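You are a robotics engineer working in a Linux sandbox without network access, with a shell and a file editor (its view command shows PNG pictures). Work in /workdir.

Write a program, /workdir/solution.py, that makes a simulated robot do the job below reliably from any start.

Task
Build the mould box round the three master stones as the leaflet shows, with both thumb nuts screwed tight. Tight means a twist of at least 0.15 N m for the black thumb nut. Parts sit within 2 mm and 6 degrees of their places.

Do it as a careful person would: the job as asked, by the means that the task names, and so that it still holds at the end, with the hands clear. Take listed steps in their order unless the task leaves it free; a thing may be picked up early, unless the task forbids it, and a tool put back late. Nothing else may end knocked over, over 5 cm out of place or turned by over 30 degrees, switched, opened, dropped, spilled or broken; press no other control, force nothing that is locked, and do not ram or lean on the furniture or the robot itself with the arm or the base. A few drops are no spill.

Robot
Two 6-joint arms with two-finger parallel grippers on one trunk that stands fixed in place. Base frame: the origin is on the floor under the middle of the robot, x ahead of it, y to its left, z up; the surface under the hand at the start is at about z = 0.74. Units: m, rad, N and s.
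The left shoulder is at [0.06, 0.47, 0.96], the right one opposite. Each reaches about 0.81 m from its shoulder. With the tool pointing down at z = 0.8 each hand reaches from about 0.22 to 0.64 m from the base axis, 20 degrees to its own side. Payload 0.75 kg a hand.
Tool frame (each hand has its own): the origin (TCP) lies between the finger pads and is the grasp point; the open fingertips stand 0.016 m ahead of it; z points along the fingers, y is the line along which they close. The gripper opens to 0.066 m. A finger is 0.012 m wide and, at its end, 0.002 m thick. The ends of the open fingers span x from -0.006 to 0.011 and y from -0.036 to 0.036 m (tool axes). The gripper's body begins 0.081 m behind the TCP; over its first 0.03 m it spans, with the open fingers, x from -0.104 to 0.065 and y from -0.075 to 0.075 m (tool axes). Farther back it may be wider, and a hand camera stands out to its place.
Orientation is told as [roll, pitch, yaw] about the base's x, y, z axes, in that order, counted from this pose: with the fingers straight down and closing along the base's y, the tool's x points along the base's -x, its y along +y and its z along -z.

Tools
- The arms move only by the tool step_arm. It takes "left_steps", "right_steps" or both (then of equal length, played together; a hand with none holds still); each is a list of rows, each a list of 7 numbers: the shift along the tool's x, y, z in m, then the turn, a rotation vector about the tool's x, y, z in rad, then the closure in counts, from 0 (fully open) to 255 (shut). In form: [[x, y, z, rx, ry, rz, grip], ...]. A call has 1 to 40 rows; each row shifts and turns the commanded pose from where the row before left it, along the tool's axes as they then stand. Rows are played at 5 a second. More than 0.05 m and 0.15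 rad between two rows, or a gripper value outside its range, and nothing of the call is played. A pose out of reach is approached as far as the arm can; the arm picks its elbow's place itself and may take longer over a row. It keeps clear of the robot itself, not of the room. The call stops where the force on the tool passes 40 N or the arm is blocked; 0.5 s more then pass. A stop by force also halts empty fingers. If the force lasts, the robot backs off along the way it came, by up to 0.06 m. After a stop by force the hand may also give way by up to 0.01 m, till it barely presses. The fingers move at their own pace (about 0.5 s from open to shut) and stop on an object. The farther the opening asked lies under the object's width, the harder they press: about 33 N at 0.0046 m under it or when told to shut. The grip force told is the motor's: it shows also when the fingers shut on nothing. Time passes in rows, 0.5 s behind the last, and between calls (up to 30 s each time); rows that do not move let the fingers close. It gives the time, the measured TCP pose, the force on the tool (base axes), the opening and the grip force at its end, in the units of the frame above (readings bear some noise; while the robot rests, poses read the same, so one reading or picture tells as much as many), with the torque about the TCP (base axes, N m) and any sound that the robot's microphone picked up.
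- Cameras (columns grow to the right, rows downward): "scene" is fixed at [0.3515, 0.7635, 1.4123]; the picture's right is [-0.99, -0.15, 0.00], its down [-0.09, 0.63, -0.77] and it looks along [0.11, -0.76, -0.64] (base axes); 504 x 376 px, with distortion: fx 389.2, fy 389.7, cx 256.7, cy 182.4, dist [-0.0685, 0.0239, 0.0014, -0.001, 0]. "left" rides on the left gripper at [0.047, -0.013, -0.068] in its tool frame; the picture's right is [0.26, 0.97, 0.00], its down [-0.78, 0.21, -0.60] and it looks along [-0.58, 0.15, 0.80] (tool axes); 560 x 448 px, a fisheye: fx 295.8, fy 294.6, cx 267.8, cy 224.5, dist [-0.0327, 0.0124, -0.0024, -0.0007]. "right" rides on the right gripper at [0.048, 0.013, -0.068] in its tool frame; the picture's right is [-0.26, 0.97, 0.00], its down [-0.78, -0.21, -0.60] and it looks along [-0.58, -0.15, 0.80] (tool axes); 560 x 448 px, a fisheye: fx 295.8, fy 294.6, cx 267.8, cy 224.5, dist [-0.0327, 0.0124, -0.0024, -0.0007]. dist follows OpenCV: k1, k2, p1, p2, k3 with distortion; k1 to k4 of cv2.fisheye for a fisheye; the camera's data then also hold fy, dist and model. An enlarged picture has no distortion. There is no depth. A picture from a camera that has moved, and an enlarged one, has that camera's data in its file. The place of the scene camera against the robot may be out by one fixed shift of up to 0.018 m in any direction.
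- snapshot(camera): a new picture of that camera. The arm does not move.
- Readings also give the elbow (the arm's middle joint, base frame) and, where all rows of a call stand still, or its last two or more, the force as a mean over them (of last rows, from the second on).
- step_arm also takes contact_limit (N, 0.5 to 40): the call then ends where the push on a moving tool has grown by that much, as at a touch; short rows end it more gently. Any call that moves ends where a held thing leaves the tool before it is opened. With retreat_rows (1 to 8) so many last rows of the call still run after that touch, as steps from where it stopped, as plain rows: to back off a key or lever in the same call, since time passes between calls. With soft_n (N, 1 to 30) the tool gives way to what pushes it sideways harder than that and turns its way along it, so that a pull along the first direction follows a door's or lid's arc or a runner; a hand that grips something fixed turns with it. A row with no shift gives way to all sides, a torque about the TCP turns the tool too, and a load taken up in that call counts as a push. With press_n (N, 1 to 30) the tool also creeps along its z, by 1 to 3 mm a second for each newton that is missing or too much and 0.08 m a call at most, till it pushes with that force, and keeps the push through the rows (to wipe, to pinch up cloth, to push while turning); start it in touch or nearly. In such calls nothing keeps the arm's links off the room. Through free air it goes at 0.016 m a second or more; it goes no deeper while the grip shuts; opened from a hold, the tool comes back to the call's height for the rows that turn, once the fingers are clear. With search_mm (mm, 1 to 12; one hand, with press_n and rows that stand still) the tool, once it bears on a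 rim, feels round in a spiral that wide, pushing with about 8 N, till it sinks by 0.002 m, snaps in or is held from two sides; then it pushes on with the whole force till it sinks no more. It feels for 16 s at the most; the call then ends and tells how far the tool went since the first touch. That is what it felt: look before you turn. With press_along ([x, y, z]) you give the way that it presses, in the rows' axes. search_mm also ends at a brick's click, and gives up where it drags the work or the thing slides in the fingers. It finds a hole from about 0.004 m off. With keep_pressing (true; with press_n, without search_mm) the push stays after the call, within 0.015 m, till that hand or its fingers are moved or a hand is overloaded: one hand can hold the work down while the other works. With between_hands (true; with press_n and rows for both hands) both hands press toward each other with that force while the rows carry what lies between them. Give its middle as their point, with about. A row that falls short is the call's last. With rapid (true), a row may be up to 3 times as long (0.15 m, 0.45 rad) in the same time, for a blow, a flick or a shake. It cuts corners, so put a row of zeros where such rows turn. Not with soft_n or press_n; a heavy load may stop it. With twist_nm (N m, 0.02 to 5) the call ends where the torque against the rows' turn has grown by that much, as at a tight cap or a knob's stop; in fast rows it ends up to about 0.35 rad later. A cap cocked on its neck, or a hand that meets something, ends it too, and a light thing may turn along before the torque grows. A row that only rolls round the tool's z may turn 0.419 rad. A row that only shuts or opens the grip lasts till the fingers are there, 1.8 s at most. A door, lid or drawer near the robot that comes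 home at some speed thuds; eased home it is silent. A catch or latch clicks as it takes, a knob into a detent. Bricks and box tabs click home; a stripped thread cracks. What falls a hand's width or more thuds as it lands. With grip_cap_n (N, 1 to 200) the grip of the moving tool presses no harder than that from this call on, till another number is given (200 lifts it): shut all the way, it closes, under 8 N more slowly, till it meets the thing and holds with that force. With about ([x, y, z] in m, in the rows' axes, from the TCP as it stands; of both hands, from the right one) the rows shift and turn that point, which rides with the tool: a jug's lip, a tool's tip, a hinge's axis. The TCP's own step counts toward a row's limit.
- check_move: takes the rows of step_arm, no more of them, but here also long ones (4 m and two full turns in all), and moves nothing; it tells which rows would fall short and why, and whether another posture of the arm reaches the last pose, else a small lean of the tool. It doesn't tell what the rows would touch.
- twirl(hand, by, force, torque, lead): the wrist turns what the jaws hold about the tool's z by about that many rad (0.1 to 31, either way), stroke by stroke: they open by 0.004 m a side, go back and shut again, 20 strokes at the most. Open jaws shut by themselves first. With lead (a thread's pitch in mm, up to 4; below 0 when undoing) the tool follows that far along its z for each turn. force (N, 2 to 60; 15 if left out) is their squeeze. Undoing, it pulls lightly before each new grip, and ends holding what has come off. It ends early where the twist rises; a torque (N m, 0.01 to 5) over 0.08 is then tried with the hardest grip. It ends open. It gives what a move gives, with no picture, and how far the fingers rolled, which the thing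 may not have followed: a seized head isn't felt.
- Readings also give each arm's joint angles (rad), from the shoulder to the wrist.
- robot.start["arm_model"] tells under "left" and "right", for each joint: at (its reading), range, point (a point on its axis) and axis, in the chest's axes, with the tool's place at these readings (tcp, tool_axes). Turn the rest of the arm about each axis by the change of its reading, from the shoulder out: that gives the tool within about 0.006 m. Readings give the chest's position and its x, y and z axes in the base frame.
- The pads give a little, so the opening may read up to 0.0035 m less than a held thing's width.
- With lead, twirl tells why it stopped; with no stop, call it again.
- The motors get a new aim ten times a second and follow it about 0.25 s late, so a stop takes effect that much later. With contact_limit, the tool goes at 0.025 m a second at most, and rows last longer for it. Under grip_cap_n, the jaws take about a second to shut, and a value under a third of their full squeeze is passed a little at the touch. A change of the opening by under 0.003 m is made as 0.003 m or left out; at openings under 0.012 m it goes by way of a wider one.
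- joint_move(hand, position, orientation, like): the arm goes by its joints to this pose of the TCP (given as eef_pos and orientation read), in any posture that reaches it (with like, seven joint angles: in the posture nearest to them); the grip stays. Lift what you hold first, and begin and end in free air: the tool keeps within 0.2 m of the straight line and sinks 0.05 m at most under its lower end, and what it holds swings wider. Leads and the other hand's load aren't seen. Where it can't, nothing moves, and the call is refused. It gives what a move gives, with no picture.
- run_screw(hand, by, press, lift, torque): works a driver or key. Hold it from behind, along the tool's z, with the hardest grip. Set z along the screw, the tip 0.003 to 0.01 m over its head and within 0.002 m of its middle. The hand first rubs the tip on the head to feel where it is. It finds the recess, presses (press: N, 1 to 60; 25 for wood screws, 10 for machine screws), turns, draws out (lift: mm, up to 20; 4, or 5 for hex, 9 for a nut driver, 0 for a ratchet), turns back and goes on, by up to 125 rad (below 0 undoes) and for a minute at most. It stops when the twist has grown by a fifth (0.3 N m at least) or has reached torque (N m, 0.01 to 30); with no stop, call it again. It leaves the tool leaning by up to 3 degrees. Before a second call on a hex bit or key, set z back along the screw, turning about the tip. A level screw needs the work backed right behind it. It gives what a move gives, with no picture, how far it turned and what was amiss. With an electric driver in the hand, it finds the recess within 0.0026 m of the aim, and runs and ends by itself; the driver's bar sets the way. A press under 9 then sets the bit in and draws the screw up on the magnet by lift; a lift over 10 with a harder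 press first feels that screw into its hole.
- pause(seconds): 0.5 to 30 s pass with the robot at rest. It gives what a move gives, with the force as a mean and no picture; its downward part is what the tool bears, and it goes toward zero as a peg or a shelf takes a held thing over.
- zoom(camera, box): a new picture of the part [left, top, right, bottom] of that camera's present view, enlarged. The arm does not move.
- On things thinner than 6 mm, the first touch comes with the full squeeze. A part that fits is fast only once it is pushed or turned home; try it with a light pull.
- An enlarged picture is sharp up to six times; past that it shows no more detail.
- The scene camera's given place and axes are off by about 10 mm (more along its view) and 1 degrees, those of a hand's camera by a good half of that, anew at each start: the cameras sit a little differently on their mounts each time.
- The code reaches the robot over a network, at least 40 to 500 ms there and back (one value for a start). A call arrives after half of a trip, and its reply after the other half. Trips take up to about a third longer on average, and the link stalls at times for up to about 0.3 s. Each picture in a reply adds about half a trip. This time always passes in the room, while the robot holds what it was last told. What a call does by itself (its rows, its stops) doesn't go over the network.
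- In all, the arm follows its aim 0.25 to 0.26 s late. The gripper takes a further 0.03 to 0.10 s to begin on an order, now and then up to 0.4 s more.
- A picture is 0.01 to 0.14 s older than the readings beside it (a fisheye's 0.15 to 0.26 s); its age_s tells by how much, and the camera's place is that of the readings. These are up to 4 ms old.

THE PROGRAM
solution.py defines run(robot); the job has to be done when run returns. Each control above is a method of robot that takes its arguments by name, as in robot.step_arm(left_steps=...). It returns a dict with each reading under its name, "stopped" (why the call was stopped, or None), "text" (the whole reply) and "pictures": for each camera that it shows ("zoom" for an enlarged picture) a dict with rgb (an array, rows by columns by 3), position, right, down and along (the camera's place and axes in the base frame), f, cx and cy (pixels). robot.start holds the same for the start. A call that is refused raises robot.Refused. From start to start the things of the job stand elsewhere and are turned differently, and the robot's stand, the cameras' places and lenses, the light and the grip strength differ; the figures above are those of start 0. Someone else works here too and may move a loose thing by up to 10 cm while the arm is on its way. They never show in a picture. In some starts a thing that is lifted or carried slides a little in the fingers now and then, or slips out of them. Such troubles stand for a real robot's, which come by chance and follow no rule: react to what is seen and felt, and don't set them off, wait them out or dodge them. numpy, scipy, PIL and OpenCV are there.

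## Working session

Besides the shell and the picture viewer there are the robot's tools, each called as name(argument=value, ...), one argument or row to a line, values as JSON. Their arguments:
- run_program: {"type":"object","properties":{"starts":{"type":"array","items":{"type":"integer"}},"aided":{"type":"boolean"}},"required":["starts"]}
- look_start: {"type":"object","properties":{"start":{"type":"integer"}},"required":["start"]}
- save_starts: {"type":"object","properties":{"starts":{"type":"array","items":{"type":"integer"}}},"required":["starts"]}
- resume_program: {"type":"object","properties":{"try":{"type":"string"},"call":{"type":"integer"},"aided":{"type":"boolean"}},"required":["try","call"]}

Start 0 reads:
t: 0.0
left_eef_pos: [0.3787, 0.258, 1.0449]
left_orientation: [0.007, 0.009, 0.0]
left_force: [0.4, -0.8, 0.8]
left_ft_torque: [0.04, -0.04, -0.01]
left_width: 0.0661
left_finger_force: 0.1
left_joint angles: [0.586, 0.086, 0.0, 1.517, 0.0, 1.552, 0.586]
left_elbow: [0.1309, 0.4228, 1.2541]
right_eef_pos: [0.3324, -0.1236, 1.0392]
right_orientation: [-0.01, 0.005, 0.0]
right_force: [-0.4, -0.4, -1.9]
right_ft_torque: [0.09, -0.01, -0.02]
right_width: 0.0661
right_finger_force: 0.1
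right_joint angles: [0.906, 0.291, 0.0, 1.25, -0.002, 1.613, 0.904]
right_elbow: [0.149, -0.3568, 1.2301]
chest position: [-0.0, -0.0001, 0.9599]
chest axes: [[1.0, 0.0, 0.0], [0.0, 1.0, 0.0], [0.0, 0.0, 1.0]]
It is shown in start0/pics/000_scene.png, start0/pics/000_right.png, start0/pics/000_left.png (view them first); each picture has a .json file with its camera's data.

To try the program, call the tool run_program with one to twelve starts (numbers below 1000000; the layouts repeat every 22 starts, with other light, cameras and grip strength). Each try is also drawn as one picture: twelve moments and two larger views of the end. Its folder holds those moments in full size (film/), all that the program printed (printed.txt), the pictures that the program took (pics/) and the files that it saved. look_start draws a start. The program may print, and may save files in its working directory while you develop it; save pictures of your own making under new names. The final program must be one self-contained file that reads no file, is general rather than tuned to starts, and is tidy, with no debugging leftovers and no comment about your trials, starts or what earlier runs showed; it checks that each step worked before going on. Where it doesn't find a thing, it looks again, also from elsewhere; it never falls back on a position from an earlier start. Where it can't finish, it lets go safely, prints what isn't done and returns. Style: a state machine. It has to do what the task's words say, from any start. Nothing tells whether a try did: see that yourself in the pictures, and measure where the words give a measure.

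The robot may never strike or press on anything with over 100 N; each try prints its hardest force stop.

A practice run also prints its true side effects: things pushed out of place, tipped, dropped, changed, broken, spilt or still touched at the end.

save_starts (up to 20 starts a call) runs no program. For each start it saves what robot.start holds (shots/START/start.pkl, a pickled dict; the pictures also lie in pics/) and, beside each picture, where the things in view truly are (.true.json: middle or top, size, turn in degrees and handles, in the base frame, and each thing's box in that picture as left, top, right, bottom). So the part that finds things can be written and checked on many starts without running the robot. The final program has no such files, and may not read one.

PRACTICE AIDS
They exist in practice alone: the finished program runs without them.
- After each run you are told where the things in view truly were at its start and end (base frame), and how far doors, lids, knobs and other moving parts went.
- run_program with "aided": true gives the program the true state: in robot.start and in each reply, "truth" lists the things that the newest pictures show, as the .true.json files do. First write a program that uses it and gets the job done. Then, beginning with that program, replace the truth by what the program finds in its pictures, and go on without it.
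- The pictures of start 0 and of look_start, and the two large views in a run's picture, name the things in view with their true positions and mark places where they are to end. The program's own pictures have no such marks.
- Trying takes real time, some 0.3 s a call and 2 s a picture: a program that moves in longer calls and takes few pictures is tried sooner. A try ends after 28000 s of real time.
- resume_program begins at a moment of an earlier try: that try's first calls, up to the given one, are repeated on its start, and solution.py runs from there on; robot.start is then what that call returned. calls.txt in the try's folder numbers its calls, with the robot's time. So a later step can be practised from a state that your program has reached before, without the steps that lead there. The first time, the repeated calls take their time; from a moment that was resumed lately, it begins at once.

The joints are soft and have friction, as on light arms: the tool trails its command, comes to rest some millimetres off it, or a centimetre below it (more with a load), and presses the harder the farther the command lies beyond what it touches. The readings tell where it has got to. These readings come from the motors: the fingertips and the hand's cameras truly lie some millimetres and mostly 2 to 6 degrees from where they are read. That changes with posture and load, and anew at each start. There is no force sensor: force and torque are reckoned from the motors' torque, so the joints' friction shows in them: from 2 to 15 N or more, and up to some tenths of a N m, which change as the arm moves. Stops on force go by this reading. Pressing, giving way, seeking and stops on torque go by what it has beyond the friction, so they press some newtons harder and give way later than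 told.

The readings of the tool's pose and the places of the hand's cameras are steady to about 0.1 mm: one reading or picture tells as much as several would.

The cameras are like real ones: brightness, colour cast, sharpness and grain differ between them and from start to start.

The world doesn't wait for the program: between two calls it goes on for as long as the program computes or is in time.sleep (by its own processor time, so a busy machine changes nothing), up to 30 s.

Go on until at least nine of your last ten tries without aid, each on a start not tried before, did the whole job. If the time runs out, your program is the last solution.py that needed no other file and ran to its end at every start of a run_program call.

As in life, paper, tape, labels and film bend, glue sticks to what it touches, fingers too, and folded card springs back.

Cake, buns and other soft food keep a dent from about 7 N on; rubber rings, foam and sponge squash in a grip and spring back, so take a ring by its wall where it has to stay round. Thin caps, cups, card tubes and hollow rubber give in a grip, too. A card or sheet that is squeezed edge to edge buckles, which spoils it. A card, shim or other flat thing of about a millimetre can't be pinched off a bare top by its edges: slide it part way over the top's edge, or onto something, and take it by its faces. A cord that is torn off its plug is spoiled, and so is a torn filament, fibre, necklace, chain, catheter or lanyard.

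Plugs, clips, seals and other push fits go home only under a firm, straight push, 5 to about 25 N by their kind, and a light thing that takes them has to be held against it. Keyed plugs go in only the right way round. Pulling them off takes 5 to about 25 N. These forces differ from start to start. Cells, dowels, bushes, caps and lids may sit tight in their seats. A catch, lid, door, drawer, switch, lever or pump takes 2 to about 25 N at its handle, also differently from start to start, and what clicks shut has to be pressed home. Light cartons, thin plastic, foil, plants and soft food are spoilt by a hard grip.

```bash
cd /workdir; ls -laR . | head -50; cat start0/pics/*.json; nproc; free -g; python3 -c "import cv2, scipy, numpy; print(cv2.__version__, scipy.__version__, numpy.__version__)"
```

```text
.:
total 16
drwxr-xr-x  4 agent agent 4096 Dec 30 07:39 .
drwxr-xr-x 22 root  root  4096 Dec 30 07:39 ..
drwxr-xr-x  2 agent agent 4096 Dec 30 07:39 pics
drwxr-xr-x  3 agent agent 4096 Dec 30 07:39 start0

./pics:
total 8
drwxr-xr-x 2 agent agent 4096 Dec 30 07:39 .
drwxr-xr-x 4 agent agent 4096 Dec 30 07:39 ..

./start0:
total 12
drwxr-xr-x 3 agent agent 4096 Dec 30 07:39 .
drwxr-xr-x 4 agent agent 4096 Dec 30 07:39 ..
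drwxr-xr-x 2 agent agent 4096 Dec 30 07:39 pics

./start0/pics:
total 996
drwxr-xr-x 2 agent agent   4096 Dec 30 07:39 .
drwxr-xr-x 3 agent agent   4096 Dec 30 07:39 ..
-rw-r--r-- 1 agent agent    275 Jan  1  1970 000_left.json
-rw-r--r-- 1 agent agent 321207 Jan  1  1970 000_left.png
-rw-r--r-- 1 agent agent    279 Jan  1  1970 000_right.json
-rw-r--r-- 1 agent agent 411735 Jan  1  1970 000_right.png
-rw-r--r-- 1 agent agent    277 Jan  1  1970 000_scene.json
-rw-r--r-- 1 agent agent 261964 Jan  1  1970 000_scene.png
{"position": [0.3314, 0.2459, 1.114], "right": [-0.2562, 0.9666, 0.0075], "down": [0.7807, 0.2024, 0.5911], "along": [0.5699, 0.1573, -0.8065], "f": 295.8, "cx": 267.8, "cy": 224.5, "fy": 294.6, "dist": [-0.0327, 0.0124, -0.0024, -0.0007], "model": "fisheye", "age_s": 0.225}{"position": [0.2857, -0.1101, 1.1073], "right": [0.2565, 0.9665, -0.0136], "down": [0.7791, -0.1984, 0.5948], "along": [0.5721, -0.1632, -0.8038], "f": 295.8, "cx": 267.8, "cy": 224.5, "fy": 294.6, "dist": [-0.0327, 0.0124, -0.0024, -0.0007], "model": "fisheye", "age_s": 0.212}{"position": [0.3515, 0.7635, 1.4123], "right": [-0.9891, -0.1476, 0.0], "down": [-0.0944, 0.6326, -0.7687], "along": [0.1134, -0.7603, -0.6396], "f": 389.2, "cx": 256.7, "cy": 182.4, "fy": 389.7, "dist": [-0.0685, 0.0239, 0.0014, -0.001, 0], "model": "radial", "age_s": 0.101}2
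               total        used        free      shared  buff/cache   available
Mem:               3           0           3           0           0           3
Swap:              0           0           0
4.12.0 1.16.1 2.3.5
```

View /workdir/start0/pics/000_scene.png

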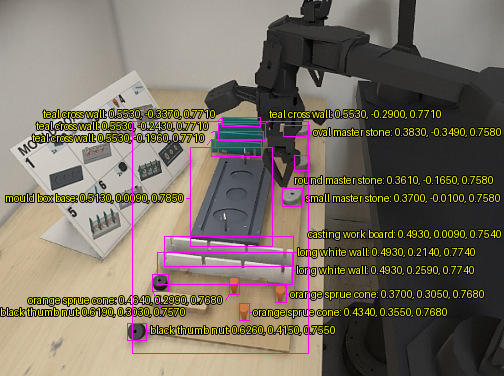

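View /workdir/start0/pics/000_right.png

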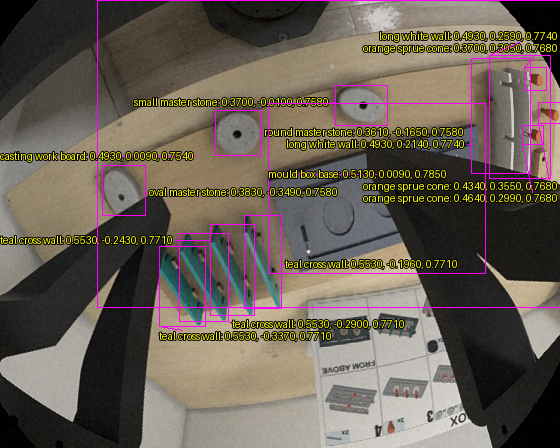

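View /workdir/start0/pics/000_left.png

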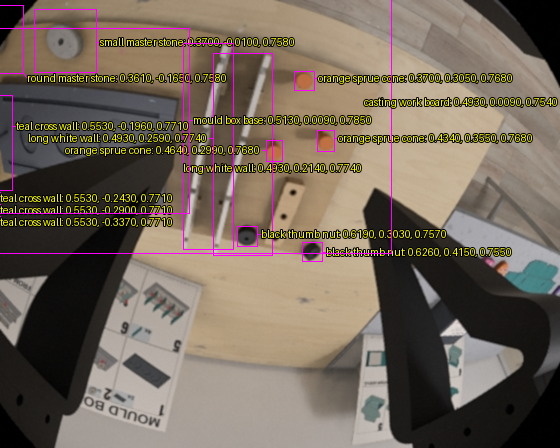

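save_starts(
  starts=[0,1,2,3,4,5,6,7,8,9,10,11,12,13,14,15,16,17,18,19],
)

```text
shots/0: start.pkl, pics/000_scene.true.json, pics/000_right.true.json, pics/000_left.true.json
shots/1: start.pkl, pics/000_scene.true.json, pics/000_right.true.json, pics/000_left.true.json
shots/2: start.pkl, pics/000_scene.true.json, pics/000_right.true.json, pics/000_left.true.json
shots/3: start.pkl, pics/000_scene.true.json, pics/000_right.true.json, pics/000_left.true.json
shots/4: start.pkl, pics/000_scene.true.json, pics/000_right.true.json, pics/000_left.true.json
shots/5: start.pkl, pics/000_scene.true.json, pics/000_right.true.json, pics/000_left.true.json
shots/6: start.pkl, pics/000_scene.true.json, pics/000_right.true.json, pics/000_left.true.json
shots/7: start.pkl, pics/000_scene.true.json, pics/000_right.true.json, pics/000_left.true.json
shots/8: start.pkl, pics/000_scene.true.json, pics/000_right.true.json, pics/000_left.true.json
shots/9: start.pkl, pics/000_scene.true.json, pics/000_right.true.json, pics/000_left.true.json
shots/10: start.pkl, pics/000_scene.true.json, pics/000_right.true.json, pics/000_left.true.json
shots/11: start.pkl, pics/000_scene.true.json, pics/000_right.true.json, pics/000_left.true.json
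shots/12: start.pkl, pics/000_scene.true.json, pics/000_right.true.json, pics/000_left.true.json
shots/13: start.pkl, pics/000_scene.true.json, pics/000_right.true.json, pics/000_left.true.json
shots/14: start.pkl, pics/000_scene.true.json, pics/000_right.true.json, pics/000_left.true.json
shots/15: start.pkl, pics/000_scene.true.json, pics/000_right.true.json, pics/000_left.true.json
shots/16: start.pkl, pics/000_scene.true.json, pics/000_right.true.json, pics/000_left.true.json
shots/17: start.pkl, pics/000_scene.true.json, pics/000_right.true.json, pics/000_left.true.json
shots/18: start.pkl, pics/000_scene.true.json, pics/000_right.true.json, pics/000_left.true.json
shots/19: start.pkl, pics/000_scene.true.json, pics/000_right.true.json, pics/000_left.true.json
```

look_start(
  start=0,
)

```text
t: 0.0
left_eef_pos: [0.3787, 0.258, 1.0449]
left_orientation: [0.007, 0.009, 0.0]
left_force: [0.4, -0.8, 0.8]
left_ft_torque: [0.04, -0.04, -0.01]
left_width: 0.0661
left_finger_force: 0.1
left_joint angles: [0.586, 0.086, 0.0, 1.517, 0.0, 1.552, 0.586]
left_elbow: [0.1309, 0.4228, 1.2541]
right_eef_pos: [0.3324, -0.1236, 1.0392]
right_orientation: [-0.01, 0.005, 0.0]
right_force: [-0.4, -0.4, -1.9]
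right_ft_torque: [0.09, -0.01, -0.02]
right_width: 0.0661
right_finger_force: 0.1
right_joint angles: [0.906, 0.291, 0.0, 1.25, -0.002, 1.613, 0.904]
right_elbow: [0.149, -0.3568, 1.2301]
chest position: [-0.0, -0.0001, 0.9599]
chest axes: [[1.0, 0.0, 0.0], [0.0, 1.0, 0.0], [0.0, 0.0, 1.0]]
pictures: runs/002_start0/pics/000_scene.png, runs/002_start0/pics/000_right.png, runs/002_start0/pics/000_left.png
```

```bash
cd /workdir; ls -R runs shots/0; cat shots/0/pics/000_scene.true.json; echo; python3 -c "
import pickle
d=pickle.load(open('shots/0/start.pkl','rb'))
for k,v in d.items():
    if k=='pictures':
        for c,p in v.items(): print(c,{kk:(vv if kk!='rgb' else vv.shape) for kk,vv in p.items()})
    else: print(k,repr(v))
"
```

```text
runs:
002_start0

runs/002_start0:
pics

runs/002_start0/pics:
000_left.json
000_left.png
000_right.json
000_right.png
000_scene.json
000_scene.png

shots/0:
pics
start.pkl

shots/0/pics:
000_left.json
000_left.png
000_left.true.json
000_right.json
000_right.png
000_right.true.json
000_scene.json
000_scene.png
000_scene.true.json
{"time_s": 0.0, "things": [{"name": "oval master stone", "centre": [0.383, -0.349, 0.758], "size": [0.053, 0.083, 0.018], "yaw": -93.0, "tilt": 0, "foot_top_z": [0.749, 0.767], "box": [283, 125, 309, 136]}, {"name": "orange sprue cone", "centre": [0.37, 0.305, 0.768], "size": [0.019, 0.019, 0.038], "yaw": 78.0, "tilt": 0, "foot_top_z": [0.749, 0.787], "box": [275, 285, 286, 302]}, {"name": "round master stone", "centre": [0.361, -0.165, 0.758], "size": [0.054, 0.054, 0.018], "yaw": -24.0, "tilt": 0, "foot_top_z": [0.749, 0.767], "box": [294, 155, 309, 170]}, {"name": "orange sprue cone", "centre": [0.434, 0.355, 0.768], "size": [0.019, 0.019, 0.038], "yaw": -52.0, "tilt": 0, "foot_top_z": [0.749, 0.787],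 "box": [239, 303, 249, 320]}, {"name": "small master stone", "centre": [0.37, -0.01, 0.758], "size": [0.042, 0.064, 0.018], "yaw": -32.0, "tilt": 0, "foot_top_z": [0.749, 0.767], "box": [282, 188, 302, 206]}, {"name": "orange sprue cone", "centre": [0.464, 0.299, 0.768], "size": [0.019, 0.019, 0.038], "yaw": -119.0, "tilt": 0, "foot_top_z": [0.749, 0.787], "box": [229, 277, 239, 294]}, {"name": "long white wall", "centre": [0.493, 0.214, 0.774], "size": [0.28, 0.006, 0.05], "yaw": 0.0, "tilt": 0, "foot_top_z": [0.749, 0.799], "box": [164, 236, 293, 266]}, {"name": "long white wall", "centre": [0.493, 0.259, 0.774], "size": [0.28, 0.006, 0.05], "yaw": 0.0, "tilt": 0, "foot_top_z": [0.749, 0.799], "box": [157, 252, 292, 284]}, {"name": "teal cross wall", "centre": [0.553, -0.196, 0.771], "size": [0.15, 0.006, 0.045], "yaw": 0.0, "tilt": 0, "foot_top_z": [0.749, 0.794], "box": [211, 139, 261, 156]}, {"name": "teal cross wall", "centre": [0.553, -0.243, 0.771], "size": [0.15, 0.006, 0.045], "yaw": 0.0, "tilt": 0, "foot_top_z": [0.749, 0.794], "box": [215, 131, 263, 147]}, {"name": "teal cross wall", "centre": [0.553, -0.29, 0.771], "size": [0.15, 0.006, 0.045], "yaw": 0.0, "tilt": 0, "foot_top_z": [0.749, 0.794], "box": [218, 123, 265, 140]}, {"name": "teal cross wall", "centre": [0.553, -0.337, 0.771], "size": [0.15, 0.006, 0.045], "yaw": 0.0, "tilt": 0, "foot_top_z": [0.749, 0.794], "box": [222, 117, 260, 126]}, {"name": "black thumb nut", "centre": [0.619, 0.303, 0.757], "size": [0.03, 0.03, 0.016], "yaw": 88.0, "tilt": 0, "foot_top_z": [0.749, 0.765], "box": [152, 274, 168, 291]}, {"name": "black thumb nut", "centre": [0.626, 0.415, 0.755], "size": [0.03, 0.03, 0.016], "yaw": -162.0, "tilt": 33, "foot_top_z": [0.737, 0.772], "box": [127, 323, 146, 340]}, {"name": "mould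 box base", "centre": [0.513, 0.009, 0.785], "size": [0.32, 0.16, 0.072], "yaw": -90.0, "tilt": 0, "foot_top_z": [0.749, 0.821], "box": [190, 147, 272, 246]}, {"name": "casting work board", "centre": [0.493, 0.009, 0.754], "size": [0.8, 0.3, 0.028], "yaw": -90.0, "tilt": 0, "foot_top_z": [0.74, 0.768], "box": [132, 121, 308, 353]}]}
stopped None
text 't: 0.0\nleft_eef_pos: [0.3787, 0.258, 1.0449]\nleft_orientation: [0.007, 0.009, 0.0]\nleft_force: [0.4, -0.8, 0.8]\nleft_ft_torque: [0.04, -0.04, -0.01]\nleft_width: 0.0661\nleft_finger_force: 0.1\nleft_joint angles: [0.586, 0.086, 0.0, 1.517, 0.0, 1.552, 0.586]\nleft_elbow: [0.1309, 0.4228, 1.2541]\nright_eef_pos: [0.3324, -0.1236, 1.0392]\nright_orientation: [-0.01, 0.005, 0.0]\nright_force: [-0.4, -0.4, -1.9]\nright_ft_torque: [0.09, -0.01, -0.02]\nright_width: 0.0661\nright_finger_force: 0.1\nright_joint angles: [0.906, 0.291, 0.0, 1.25, -0.002, 1.613, 0.904]\nright_elbow: [0.149, -0.3568, 1.2301]\nchest position: [-0.0, -0.0001, 0.9599]\nchest axes: [[1.0, 0.0, 0.0], [0.0, 1.0, 0.0], [0.0, 0.0, 1.0]]'
t 0.0
left_eef_pos [0.3787, 0.258, 1.0449]
left_orientation [0.007, 0.009, 0.0]
left_force [0.4, -0.8, 0.8]
left_ft_torque [0.04, -0.04, -0.01]
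left_width 0.0661
left_finger_force 0.1
left_joint angles [0.586, 0.086, 0.0, 1.517, 0.0, 1.552, 0.586]
left_elbow [0.1309, 0.4228, 1.2541]
right_eef_pos [0.3324, -0.1236, 1.0392]
right_orientation [-0.01, 0.005, 0.0]
right_force [-0.4, -0.4, -1.9]
right_ft_torque [0.09, -0.01, -0.02]
right_width 0.0661
right_finger_force 0.1
right_joint angles [0.906, 0.291, 0.0, 1.25, -0.002, 1.613, 0.904]
right_elbow [0.149, -0.3568, 1.2301]
chest position [-0.0, -0.0001, 0.9599]
chest axes [[1.0, 0.0, 0.0], [0.0, 1.0, 0.0], [0.0, 0.0, 1.0]]
scene {'position': array([0.3515, 0.7635, 1.4123]), 'right': array([-0.9891, -0.1476,  0.    ]), 'down': array([-0.0944,  0.6326, -0.7687]), 'along': array([ 0.1134, -0.7603, -0.6396]), 'f': 389.2, 'cx': 256.7, 'cy': 182.4, 'fy': 389.7, 'dist': array([-0.0685,  0.0239,  0.0014, -0.001 ,  0.    ]), 'model': 'radial', 'age_s': 0.101, 'rgb': (376, 504, 3)}
right {'position': array([ 0.2857, -0.1101,  1.1073]), 'right': array([ 0.2565,  0.9665, -0.0136]), 'down': array([ 0.7791, -0.1984,  0.5948]), 'along': array([ 0.5721, -0.1632, -0.8038]), 'f': 295.8, 'cx': 267.8, 'cy': 224.5, 'fy': 294.6, 'dist': array([-0.0327,  0.0124, -0.0024, -0.0007]), 'model': 'fisheye', 'age_s': 0.212, 'rgb': (448, 560, 3)}
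left {'position': array([0.3314, 0.2459, 1.114 ]), 'right': array([-0.2562,  0.9666,  0.0075]), 'down': array([0.7807, 0.2024, 0.5911]), 'along': array([ 0.5699,  0.1573, -0.8065]), 'f': 295.8, 'cx': 267.8, 'cy': 224.5, 'fy': 294.6, 'dist': array([-0.0327,  0.0124, -0.0024, -0.0007]), 'model': 'fisheye', 'age_s': 0.225, 'rgb': (448, 560, 3)}
arm_model {'left': {'at': [0.58678, 0.0857, 0.0, 1.51599, -0.00017, 1.55177, 0.58626], 'range': [[-3.05433, 3.05433], [-1.81514, 1.22173], [0.0, 0.0], [0.03491, 3.10669], [-3.05433, 3.05433], [-1.8326, 2.19911], [-3.05433, 3.05433]], 'point': [[0.06, 0.47, -0.048], [0.06, 0.47, 0.0], [0.06, 0.47, 0.0], [0.1308, 0.4229, 0.2938], [0.2973, 0.3123, 0.2876], [0.3805, 0.2569, 0.2845], [0.3795, 0.2576, 0.1798]], 'axis': [[0.0, 0.0, -1.0], [0.5537, 0.8327, 0.0], [0.0, 0.0, 0.0], [0.5537, 0.8327, 0.0], [-0.8323, 0.5534, 0.031], [0.5537, 0.8327, 0.0001], [0.0099, -0.0067, 0.9999]], 'slides': [False, False, False, False, False, False, False], 'tcp': [0.3786, 0.2582, 0.0848], 'tool_axes': [[-1.0, -0.0003, 0.0091], [-0.0002, 1.0, 0.0067], [-0.0091, 0.0067, -0.9999]]}, 'right': {'at': [0.90513, 0.29182, 0.0, 1.24948, -0.0014, 1.61303, 0.90443], 'range': [[-3.05433, 3.05433], [-1.81514, 1.22173], [0.0, 0.0], [0.03491, 3.10669], [-3.05433, 3.05433], [-1.8326, 2.19911], [-3.05433, 3.05433]], 'point': [[0.06, -0.47, -0.0481], [0.06, -0.47, 0.0], [0.06, -0.47, 0.0], [0.1485, -0.3572, 0.2702], [0.272, -0.2, 0.2761], [0.3337, -0.1214, 0.279], [0.333, -0.1226, 0.1743]], 'axis': [[0.0, 0.0, 1.0], [-0.7865, 0.6176, 0.0], [0.0, 0.0, 0.0], [-0.7865, 0.6176, 0.0], [0.6173, 0.7862, 0.0294], [-0.7865, 0.6176, -0.0015], [-0.0068, -0.011, -0.9999]], 'slides': [False, False, False, False, False, False, False], 'tcp': [0.3325, -0.1236, 0.0793], 'tool_axes': [[-1.0,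 0.0002, 0.006], [0.0001, 0.9999, -0.011], [-0.006, -0.011, -0.9999]]}}
```

```bash
cd /workdir; cat > solution.py <<'E'
import numpy as np
from PIL import Image
def run(robot):
    r=robot.zoom(camera="scene", box=[30,60,220,260])
    print({k:v for k,v in r['pictures']['zoom'].items() if k!='rgb'}, r['pictures']['zoom']['rgb'].shape)
    print(r['text'])
    r=robot.zoom(camera="scene", box=[140,100,320,260])
    r=robot.zoom(camera="scene", box=[120,220,320,370])
    r=robot.zoom(camera="right", box=[300,280,500,448])
    print({k:v for k,v in r['pictures']['zoom'].items() if k!='rgb'}, r['pictures']['zoom']['rgb'].shape)
    r=robot.zoom(camera="left", box=[30,250,220,448])
    r=robot.zoom(camera="right", box=[260,100,500,290])
    r=robot.zoom(camera="left", box=[160,40,360,270])
E
python3 - <<'E'
from PIL import Image
import glob
W=504;H=376
im=Image.new('RGB',(W*4,H*3))
for i in range(12):
    im.paste(Image.open(f'/workdir/shots/{i}/pics/000_scene.png'),((i%4)*W,(i//4)*H))
im.save('/workdir/pics/m1.png')
E
```

```text
(no output)
```

run_program(
  starts=[0],
  aided=true,
)

```text
start 0: the program ran to its end; ended at 1 s after 7 calls; force stops 0; side effects: none; picture: runs/003_start0/film.png
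truly, at the start (base frame, m): oval master stone middle [0.383, -0.349, 0.758], turned -93.0 degrees; orange sprue cone middle [0.37, 0.305, 0.768], turned 78.0 degrees; round master stone middle [0.361, -0.165, 0.758], turned -24.0 degrees; orange sprue cone middle [0.434, 0.355, 0.768], turned -52.0 degrees; small master stone middle [0.37, -0.01, 0.758], turned -32.0 degrees; orange sprue cone middle [0.464, 0.299, 0.768], turned -119.0 degrees; long white wall middle [0.493, 0.214, 0.774], turned 0.0 degrees; long white wall middle [0.493, 0.259, 0.774], turned 0.0 degrees; teal cross wall middle [0.553, -0.196, 0.771], turned 0.0 degrees; teal cross wall middle [0.553, -0.243, 0.771], turned 0.0 degrees; teal cross wall middle [0.553, -0.29, 0.771], turned 0.0 degrees; teal cross wall middle [0.553, -0.337, 0.771], turned 0.0 degrees; black thumb nut middle [0.619, 0.303, 0.757], turned 88.0 degrees; black thumb nut middle [0.626, 0.415, 0.755], turned -162.0 degrees; mould box base middle [0.513, 0.009, 0.785], turned -90.0 degrees; casting work board middle [0.493, 0.009, 0.754], turned -90.0 degrees
truly, at the end (base frame, m): oval master stone middle [0.383, -0.349, 0.758], turned -93.0 degrees; orange sprue cone middle [0.37, 0.305, 0.768], turned 78.0 degrees; round master stone middle [0.361, -0.165, 0.758], turned -24.0 degrees; orange sprue cone middle [0.434, 0.355, 0.768], turned -52.0 degrees; small master stone middle [0.37, -0.01, 0.758], turned -32.0 degrees; orange sprue cone middle [0.464, 0.299, 0.768], turned -119.0 degrees; long white wall middle [0.493, 0.214, 0.774], turned 0.0 degrees; long white wall middle [0.493, 0.259, 0.774], turned 0.0 degrees; teal cross wall middle [0.553, -0.196, 0.771], turned 0.0 degrees; teal cross wall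 middle [0.553, -0.243, 0.771], turned 0.0 degrees; teal cross wall middle [0.553, -0.29, 0.771], turned 0.0 degrees; teal cross wall middle [0.553, -0.337, 0.771], turned 0.0 degrees; black thumb nut middle [0.619, 0.303, 0.757], turned 88.0 degrees; black thumb nut middle [0.626, 0.415, 0.755], turned -162.0 degrees; mould box base middle [0.513, 0.009, 0.785], turned -90.0 degrees; casting work board middle [0.493, 0.009, 0.754], turned -90.0 degrees
{'position': array([0.3515, 0.7635, 1.4123]), 'right': array([-0.9891, -0.1476,  0.    ]), 'down': array([-0.0944,  0.6326, -0.7687]), 'along': array([ 0.1134, -0.7603, -0.6396]), 'f': 715.6, 'cx': 497.4, 'cy': 231.2, 'age_s': 0.118} (376, 504, 3)
1.84 times; it has an f, cx and cy of its own
{'position': array([ 0.2857, -0.1101,  1.1072]), 'right': array([ 0.2565,  0.9665, -0.0136]), 'down': array([ 0.7791, -0.1984,  0.5948]), 'along': array([ 0.5721, -0.1632, -0.8038]), 'f': 275.4, 'cx': -30.7, 'cy': -30.7, 'age_s': 0.224} (560, 560, 3)
```

View /workdir/pics/m1.png

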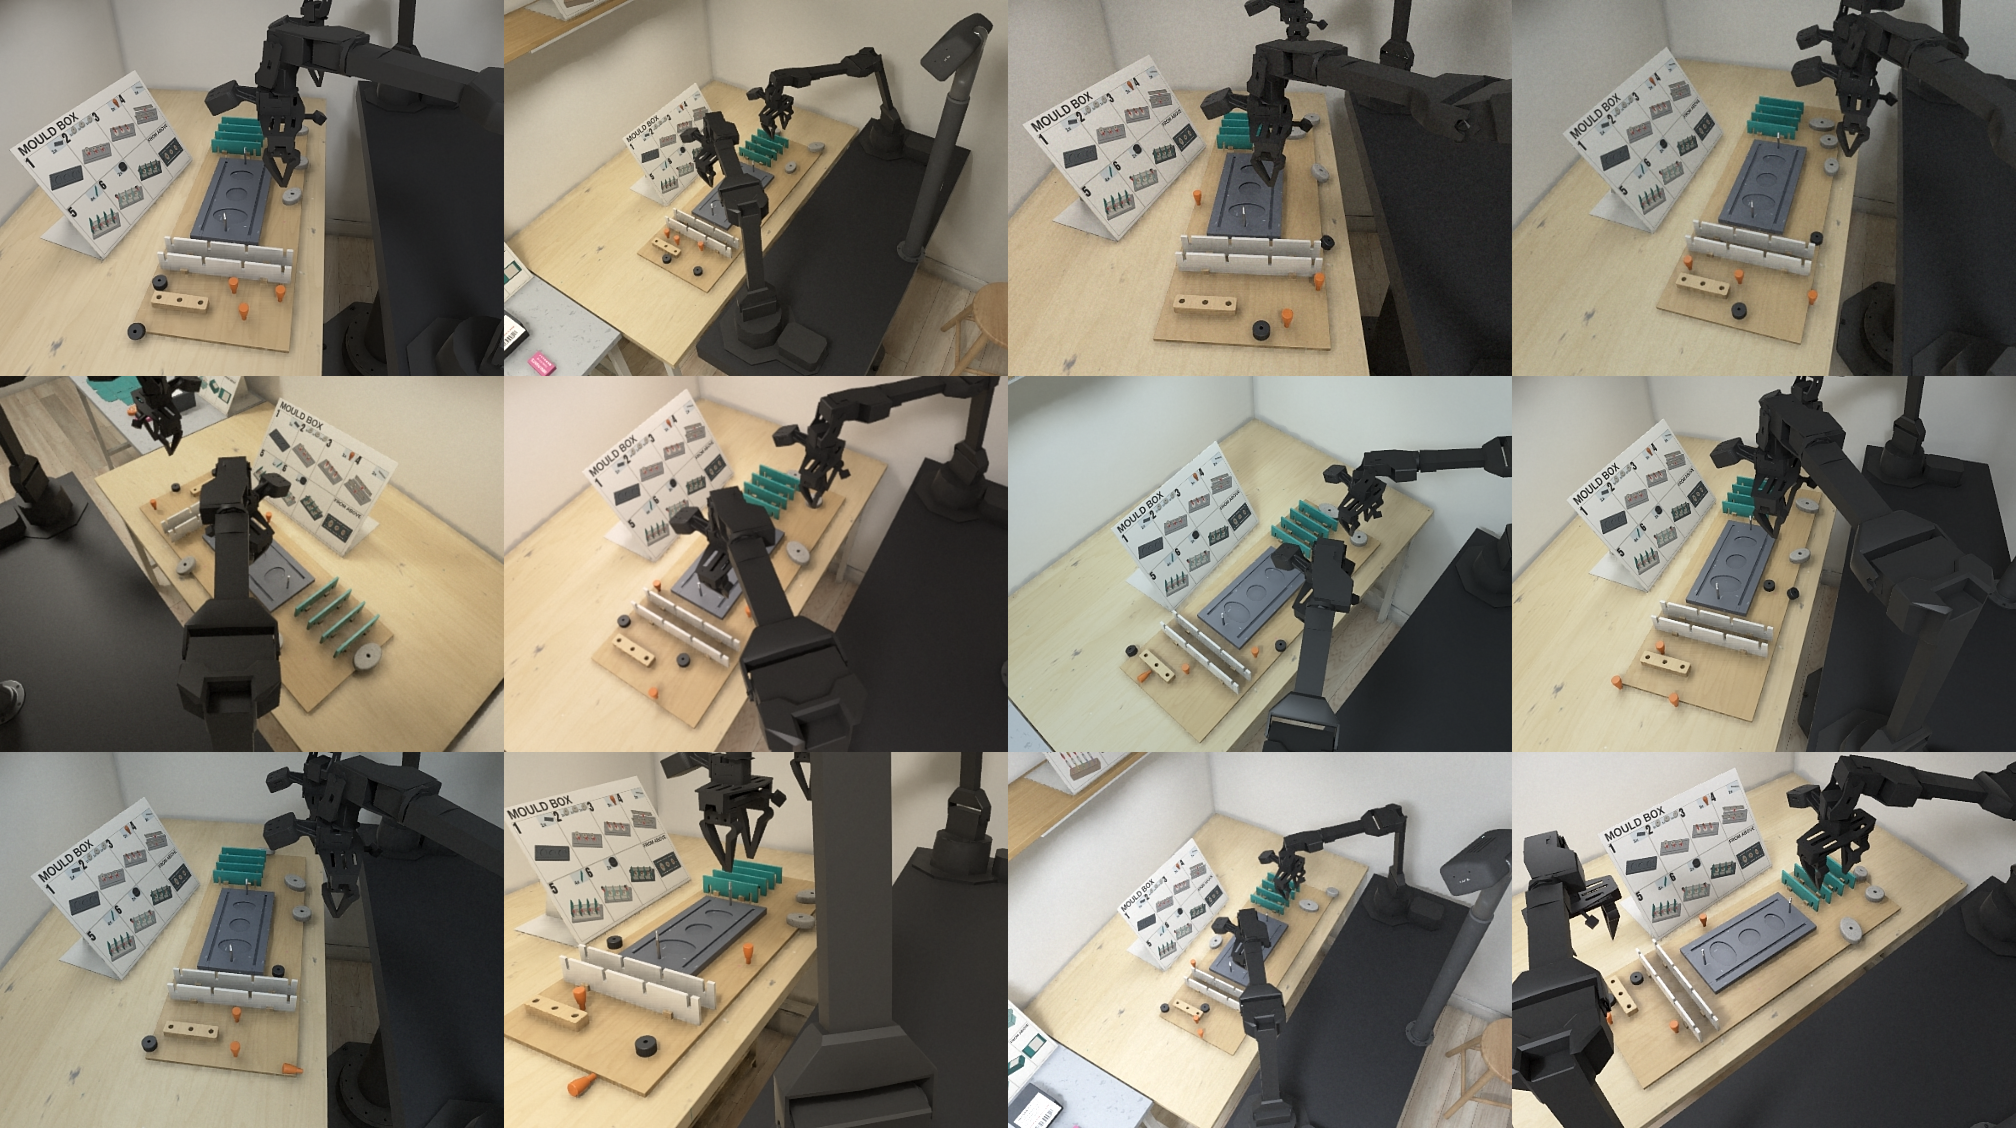

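```bash
cd /workdir; ls -R runs/003_start0; cat runs/003_start0/calls.txt; python3 - <<'E'
from PIL import Image
import glob
fs=sorted(glob.glob('/workdir/runs/003_start0/pics/*zoom*.png'))
im=Image.new('RGB',(560*4,560*2))
for i,f in enumerate(fs):
    im.paste(Image.open(f),((i%4)*560,(i//4)*560))
im.save('/workdir/pics/m1.png')
E
```

```text
runs/003_start0:
calls.txt
film
film.png
pics
printed.txt
solution.py

runs/003_start0/film:
00_0s.png
01_0s.png
02_0s.png
03_0s.png
04_0s.png
05_0s.png
06_1s.png
07_1s.png
08_1s.png
09_1s.png
10_1s.png
11_1s.png

runs/003_start0/pics:
000_left.json
000_left.png
000_right.json
000_right.png
000_scene.json
000_scene.png
001_zoom.json
001_zoom.png
002_zoom.json
002_zoom.png
003_zoom.json
003_zoom.png
004_zoom.json
004_zoom.png
005_zoom.json
005_zoom.png
006_zoom.json
006_zoom.png
007_zoom.json
007_zoom.png
1 0.1 s zoom
2 0.1 s zoom
3 0.2 s zoom
4 0.3 s zoom
5 0.4 s zoom
6 0.4 s zoom
7 0.5 s zoom
```

View /workdir/pics/m1.png

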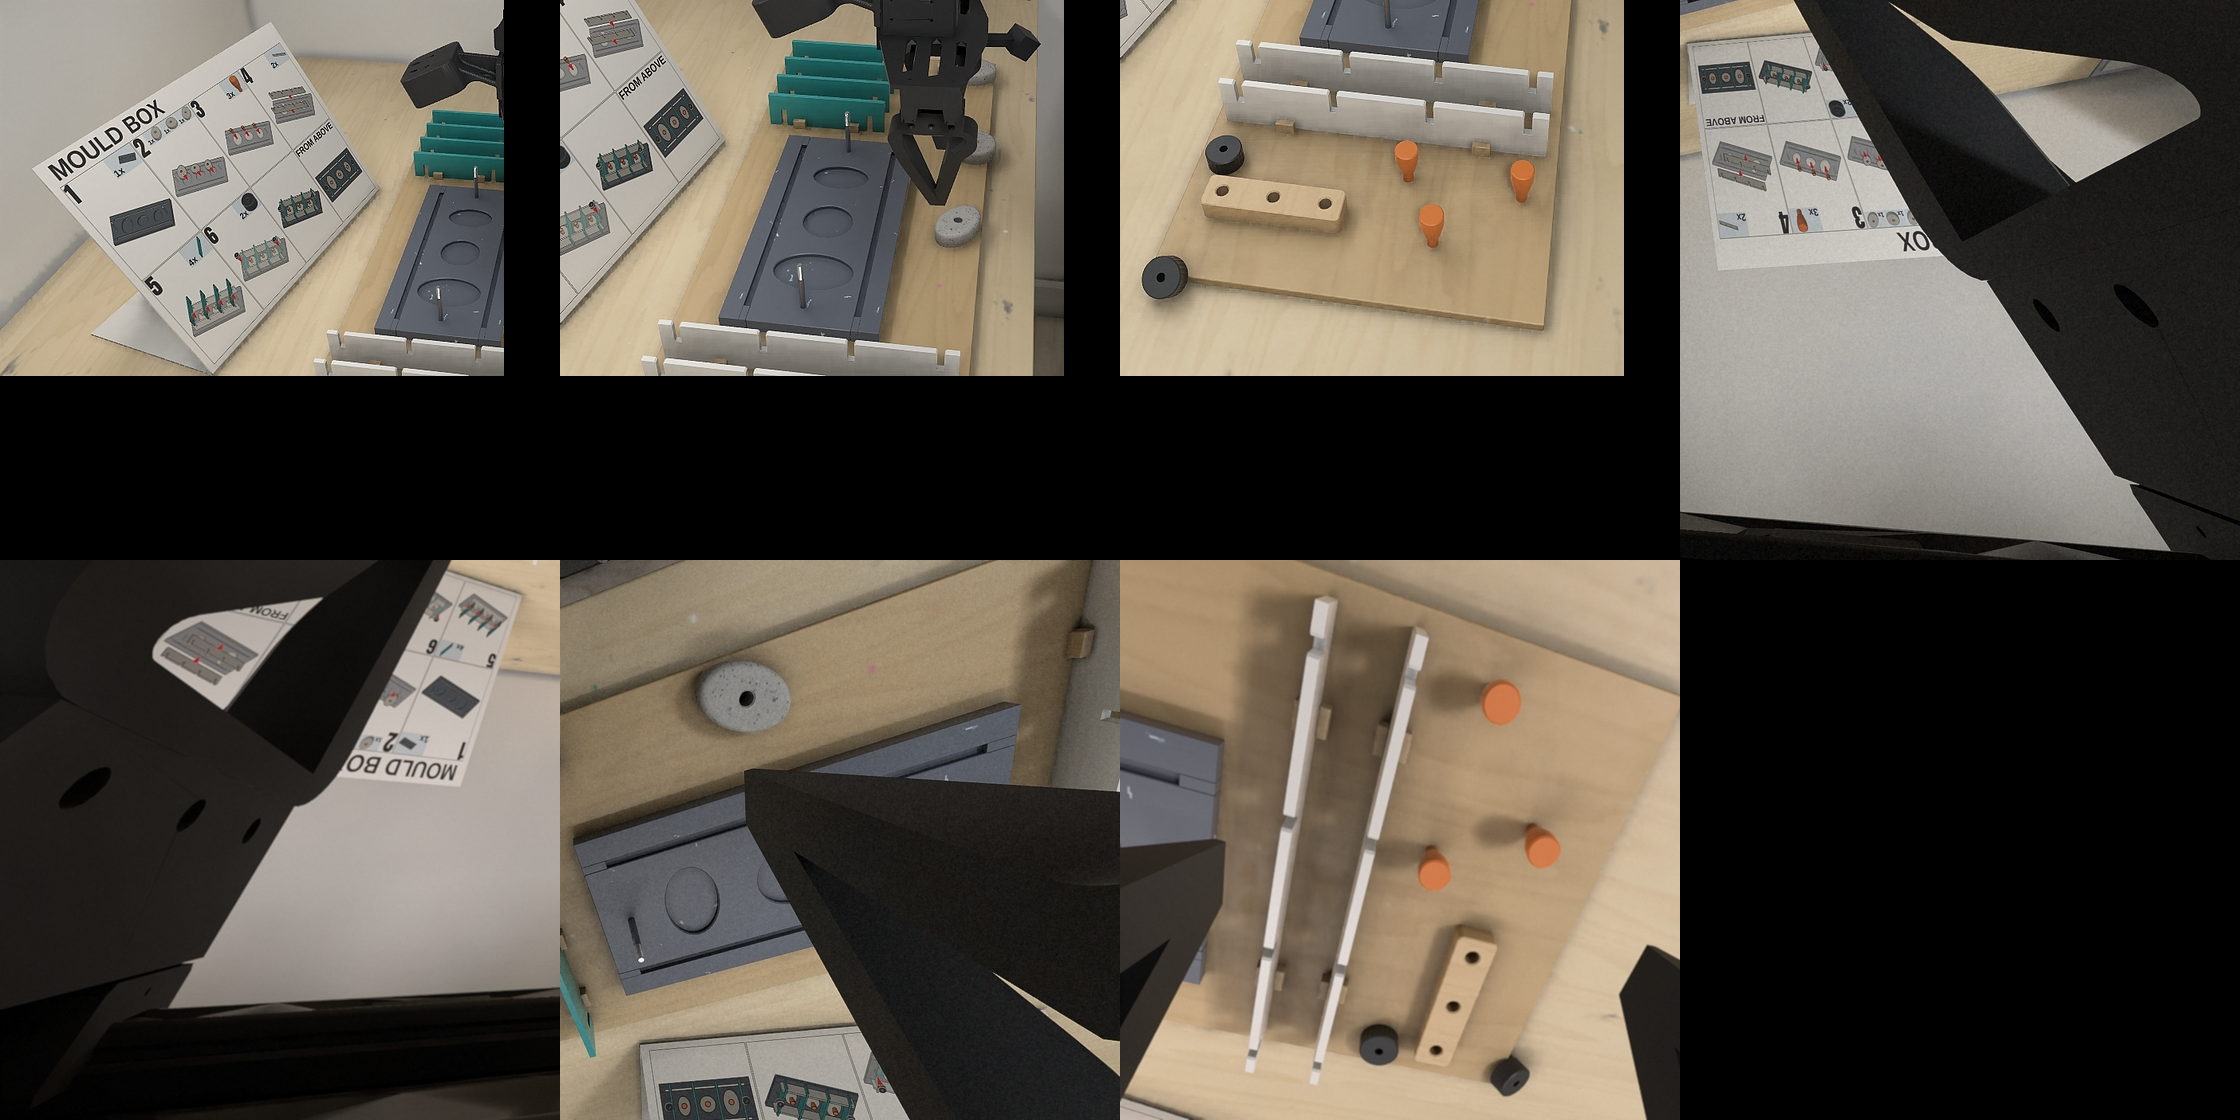

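View /workdir/runs/003_start0/film.png

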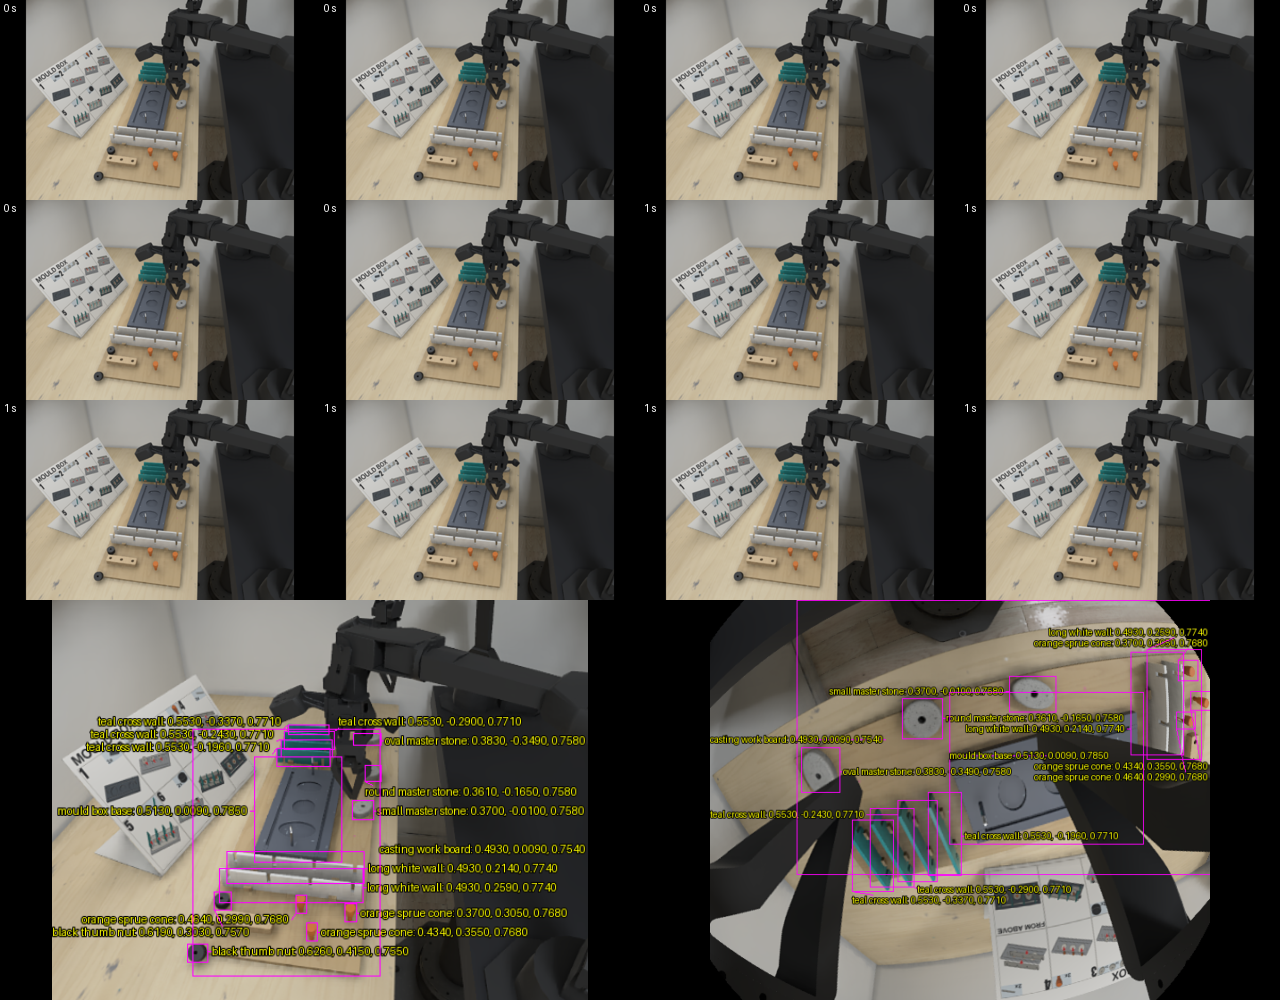

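save_starts(
  starts=[22,23,24,25,26,27,28,29,30,31,32,33,34,35,36,37,38,39,40,41],
)

```text
shots/22: start.pkl, pics/000_scene.true.json, pics/000_right.true.json, pics/000_left.true.json
shots/23: start.pkl, pics/000_scene.true.json, pics/000_right.true.json, pics/000_left.true.json
shots/24: start.pkl, pics/000_scene.true.json, pics/000_right.true.json, pics/000_left.true.json
shots/25: start.pkl, pics/000_scene.true.json, pics/000_right.true.json, pics/000_left.true.json
shots/26: start.pkl, pics/000_scene.true.json, pics/000_right.true.json, pics/000_left.true.json
shots/27: start.pkl, pics/000_scene.true.json, pics/000_right.true.json, pics/000_left.true.json
shots/28: start.pkl, pics/000_scene.true.json, pics/000_right.true.json, pics/000_left.true.json
shots/29: start.pkl, pics/000_scene.true.json, pics/000_right.true.json, pics/000_left.true.json
shots/30: start.pkl, pics/000_scene.true.json, pics/000_right.true.json, pics/000_left.true.json
shots/31: start.pkl, pics/000_scene.true.json, pics/000_right.true.json, pics/000_left.true.json
shots/32: start.pkl, pics/000_scene.true.json, pics/000_right.true.json, pics/000_left.true.json
shots/33: start.pkl, pics/000_scene.true.json, pics/000_right.true.json, pics/000_left.true.json
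shots/34: start.pkl, pics/000_scene.true.json, pics/000_right.true.json, pics/000_left.true.json
shots/35: start.pkl, pics/000_scene.true.json, pics/000_right.true.json, pics/000_left.true.json
shots/36: start.pkl, pics/000_scene.true.json, pics/000_right.true.json, pics/000_left.true.json
shots/37: start.pkl, pics/000_scene.true.json, pics/000_right.true.json, pics/000_left.true.json
shots/38: start.pkl, pics/000_scene.true.json, pics/000_right.true.json, pics/000_left.true.json
shots/39: start.pkl, pics/000_scene.true.json, pics/000_right.true.json, pics/000_left.true.json
shots/40: start.pkl, pics/000_scene.true.json, pics/000_right.true.json, pics/000_left.true.json
shots/41: start.pkl, pics/000_scene.true.json, pics/000_right.true.json, pics/000_left.true.json
```

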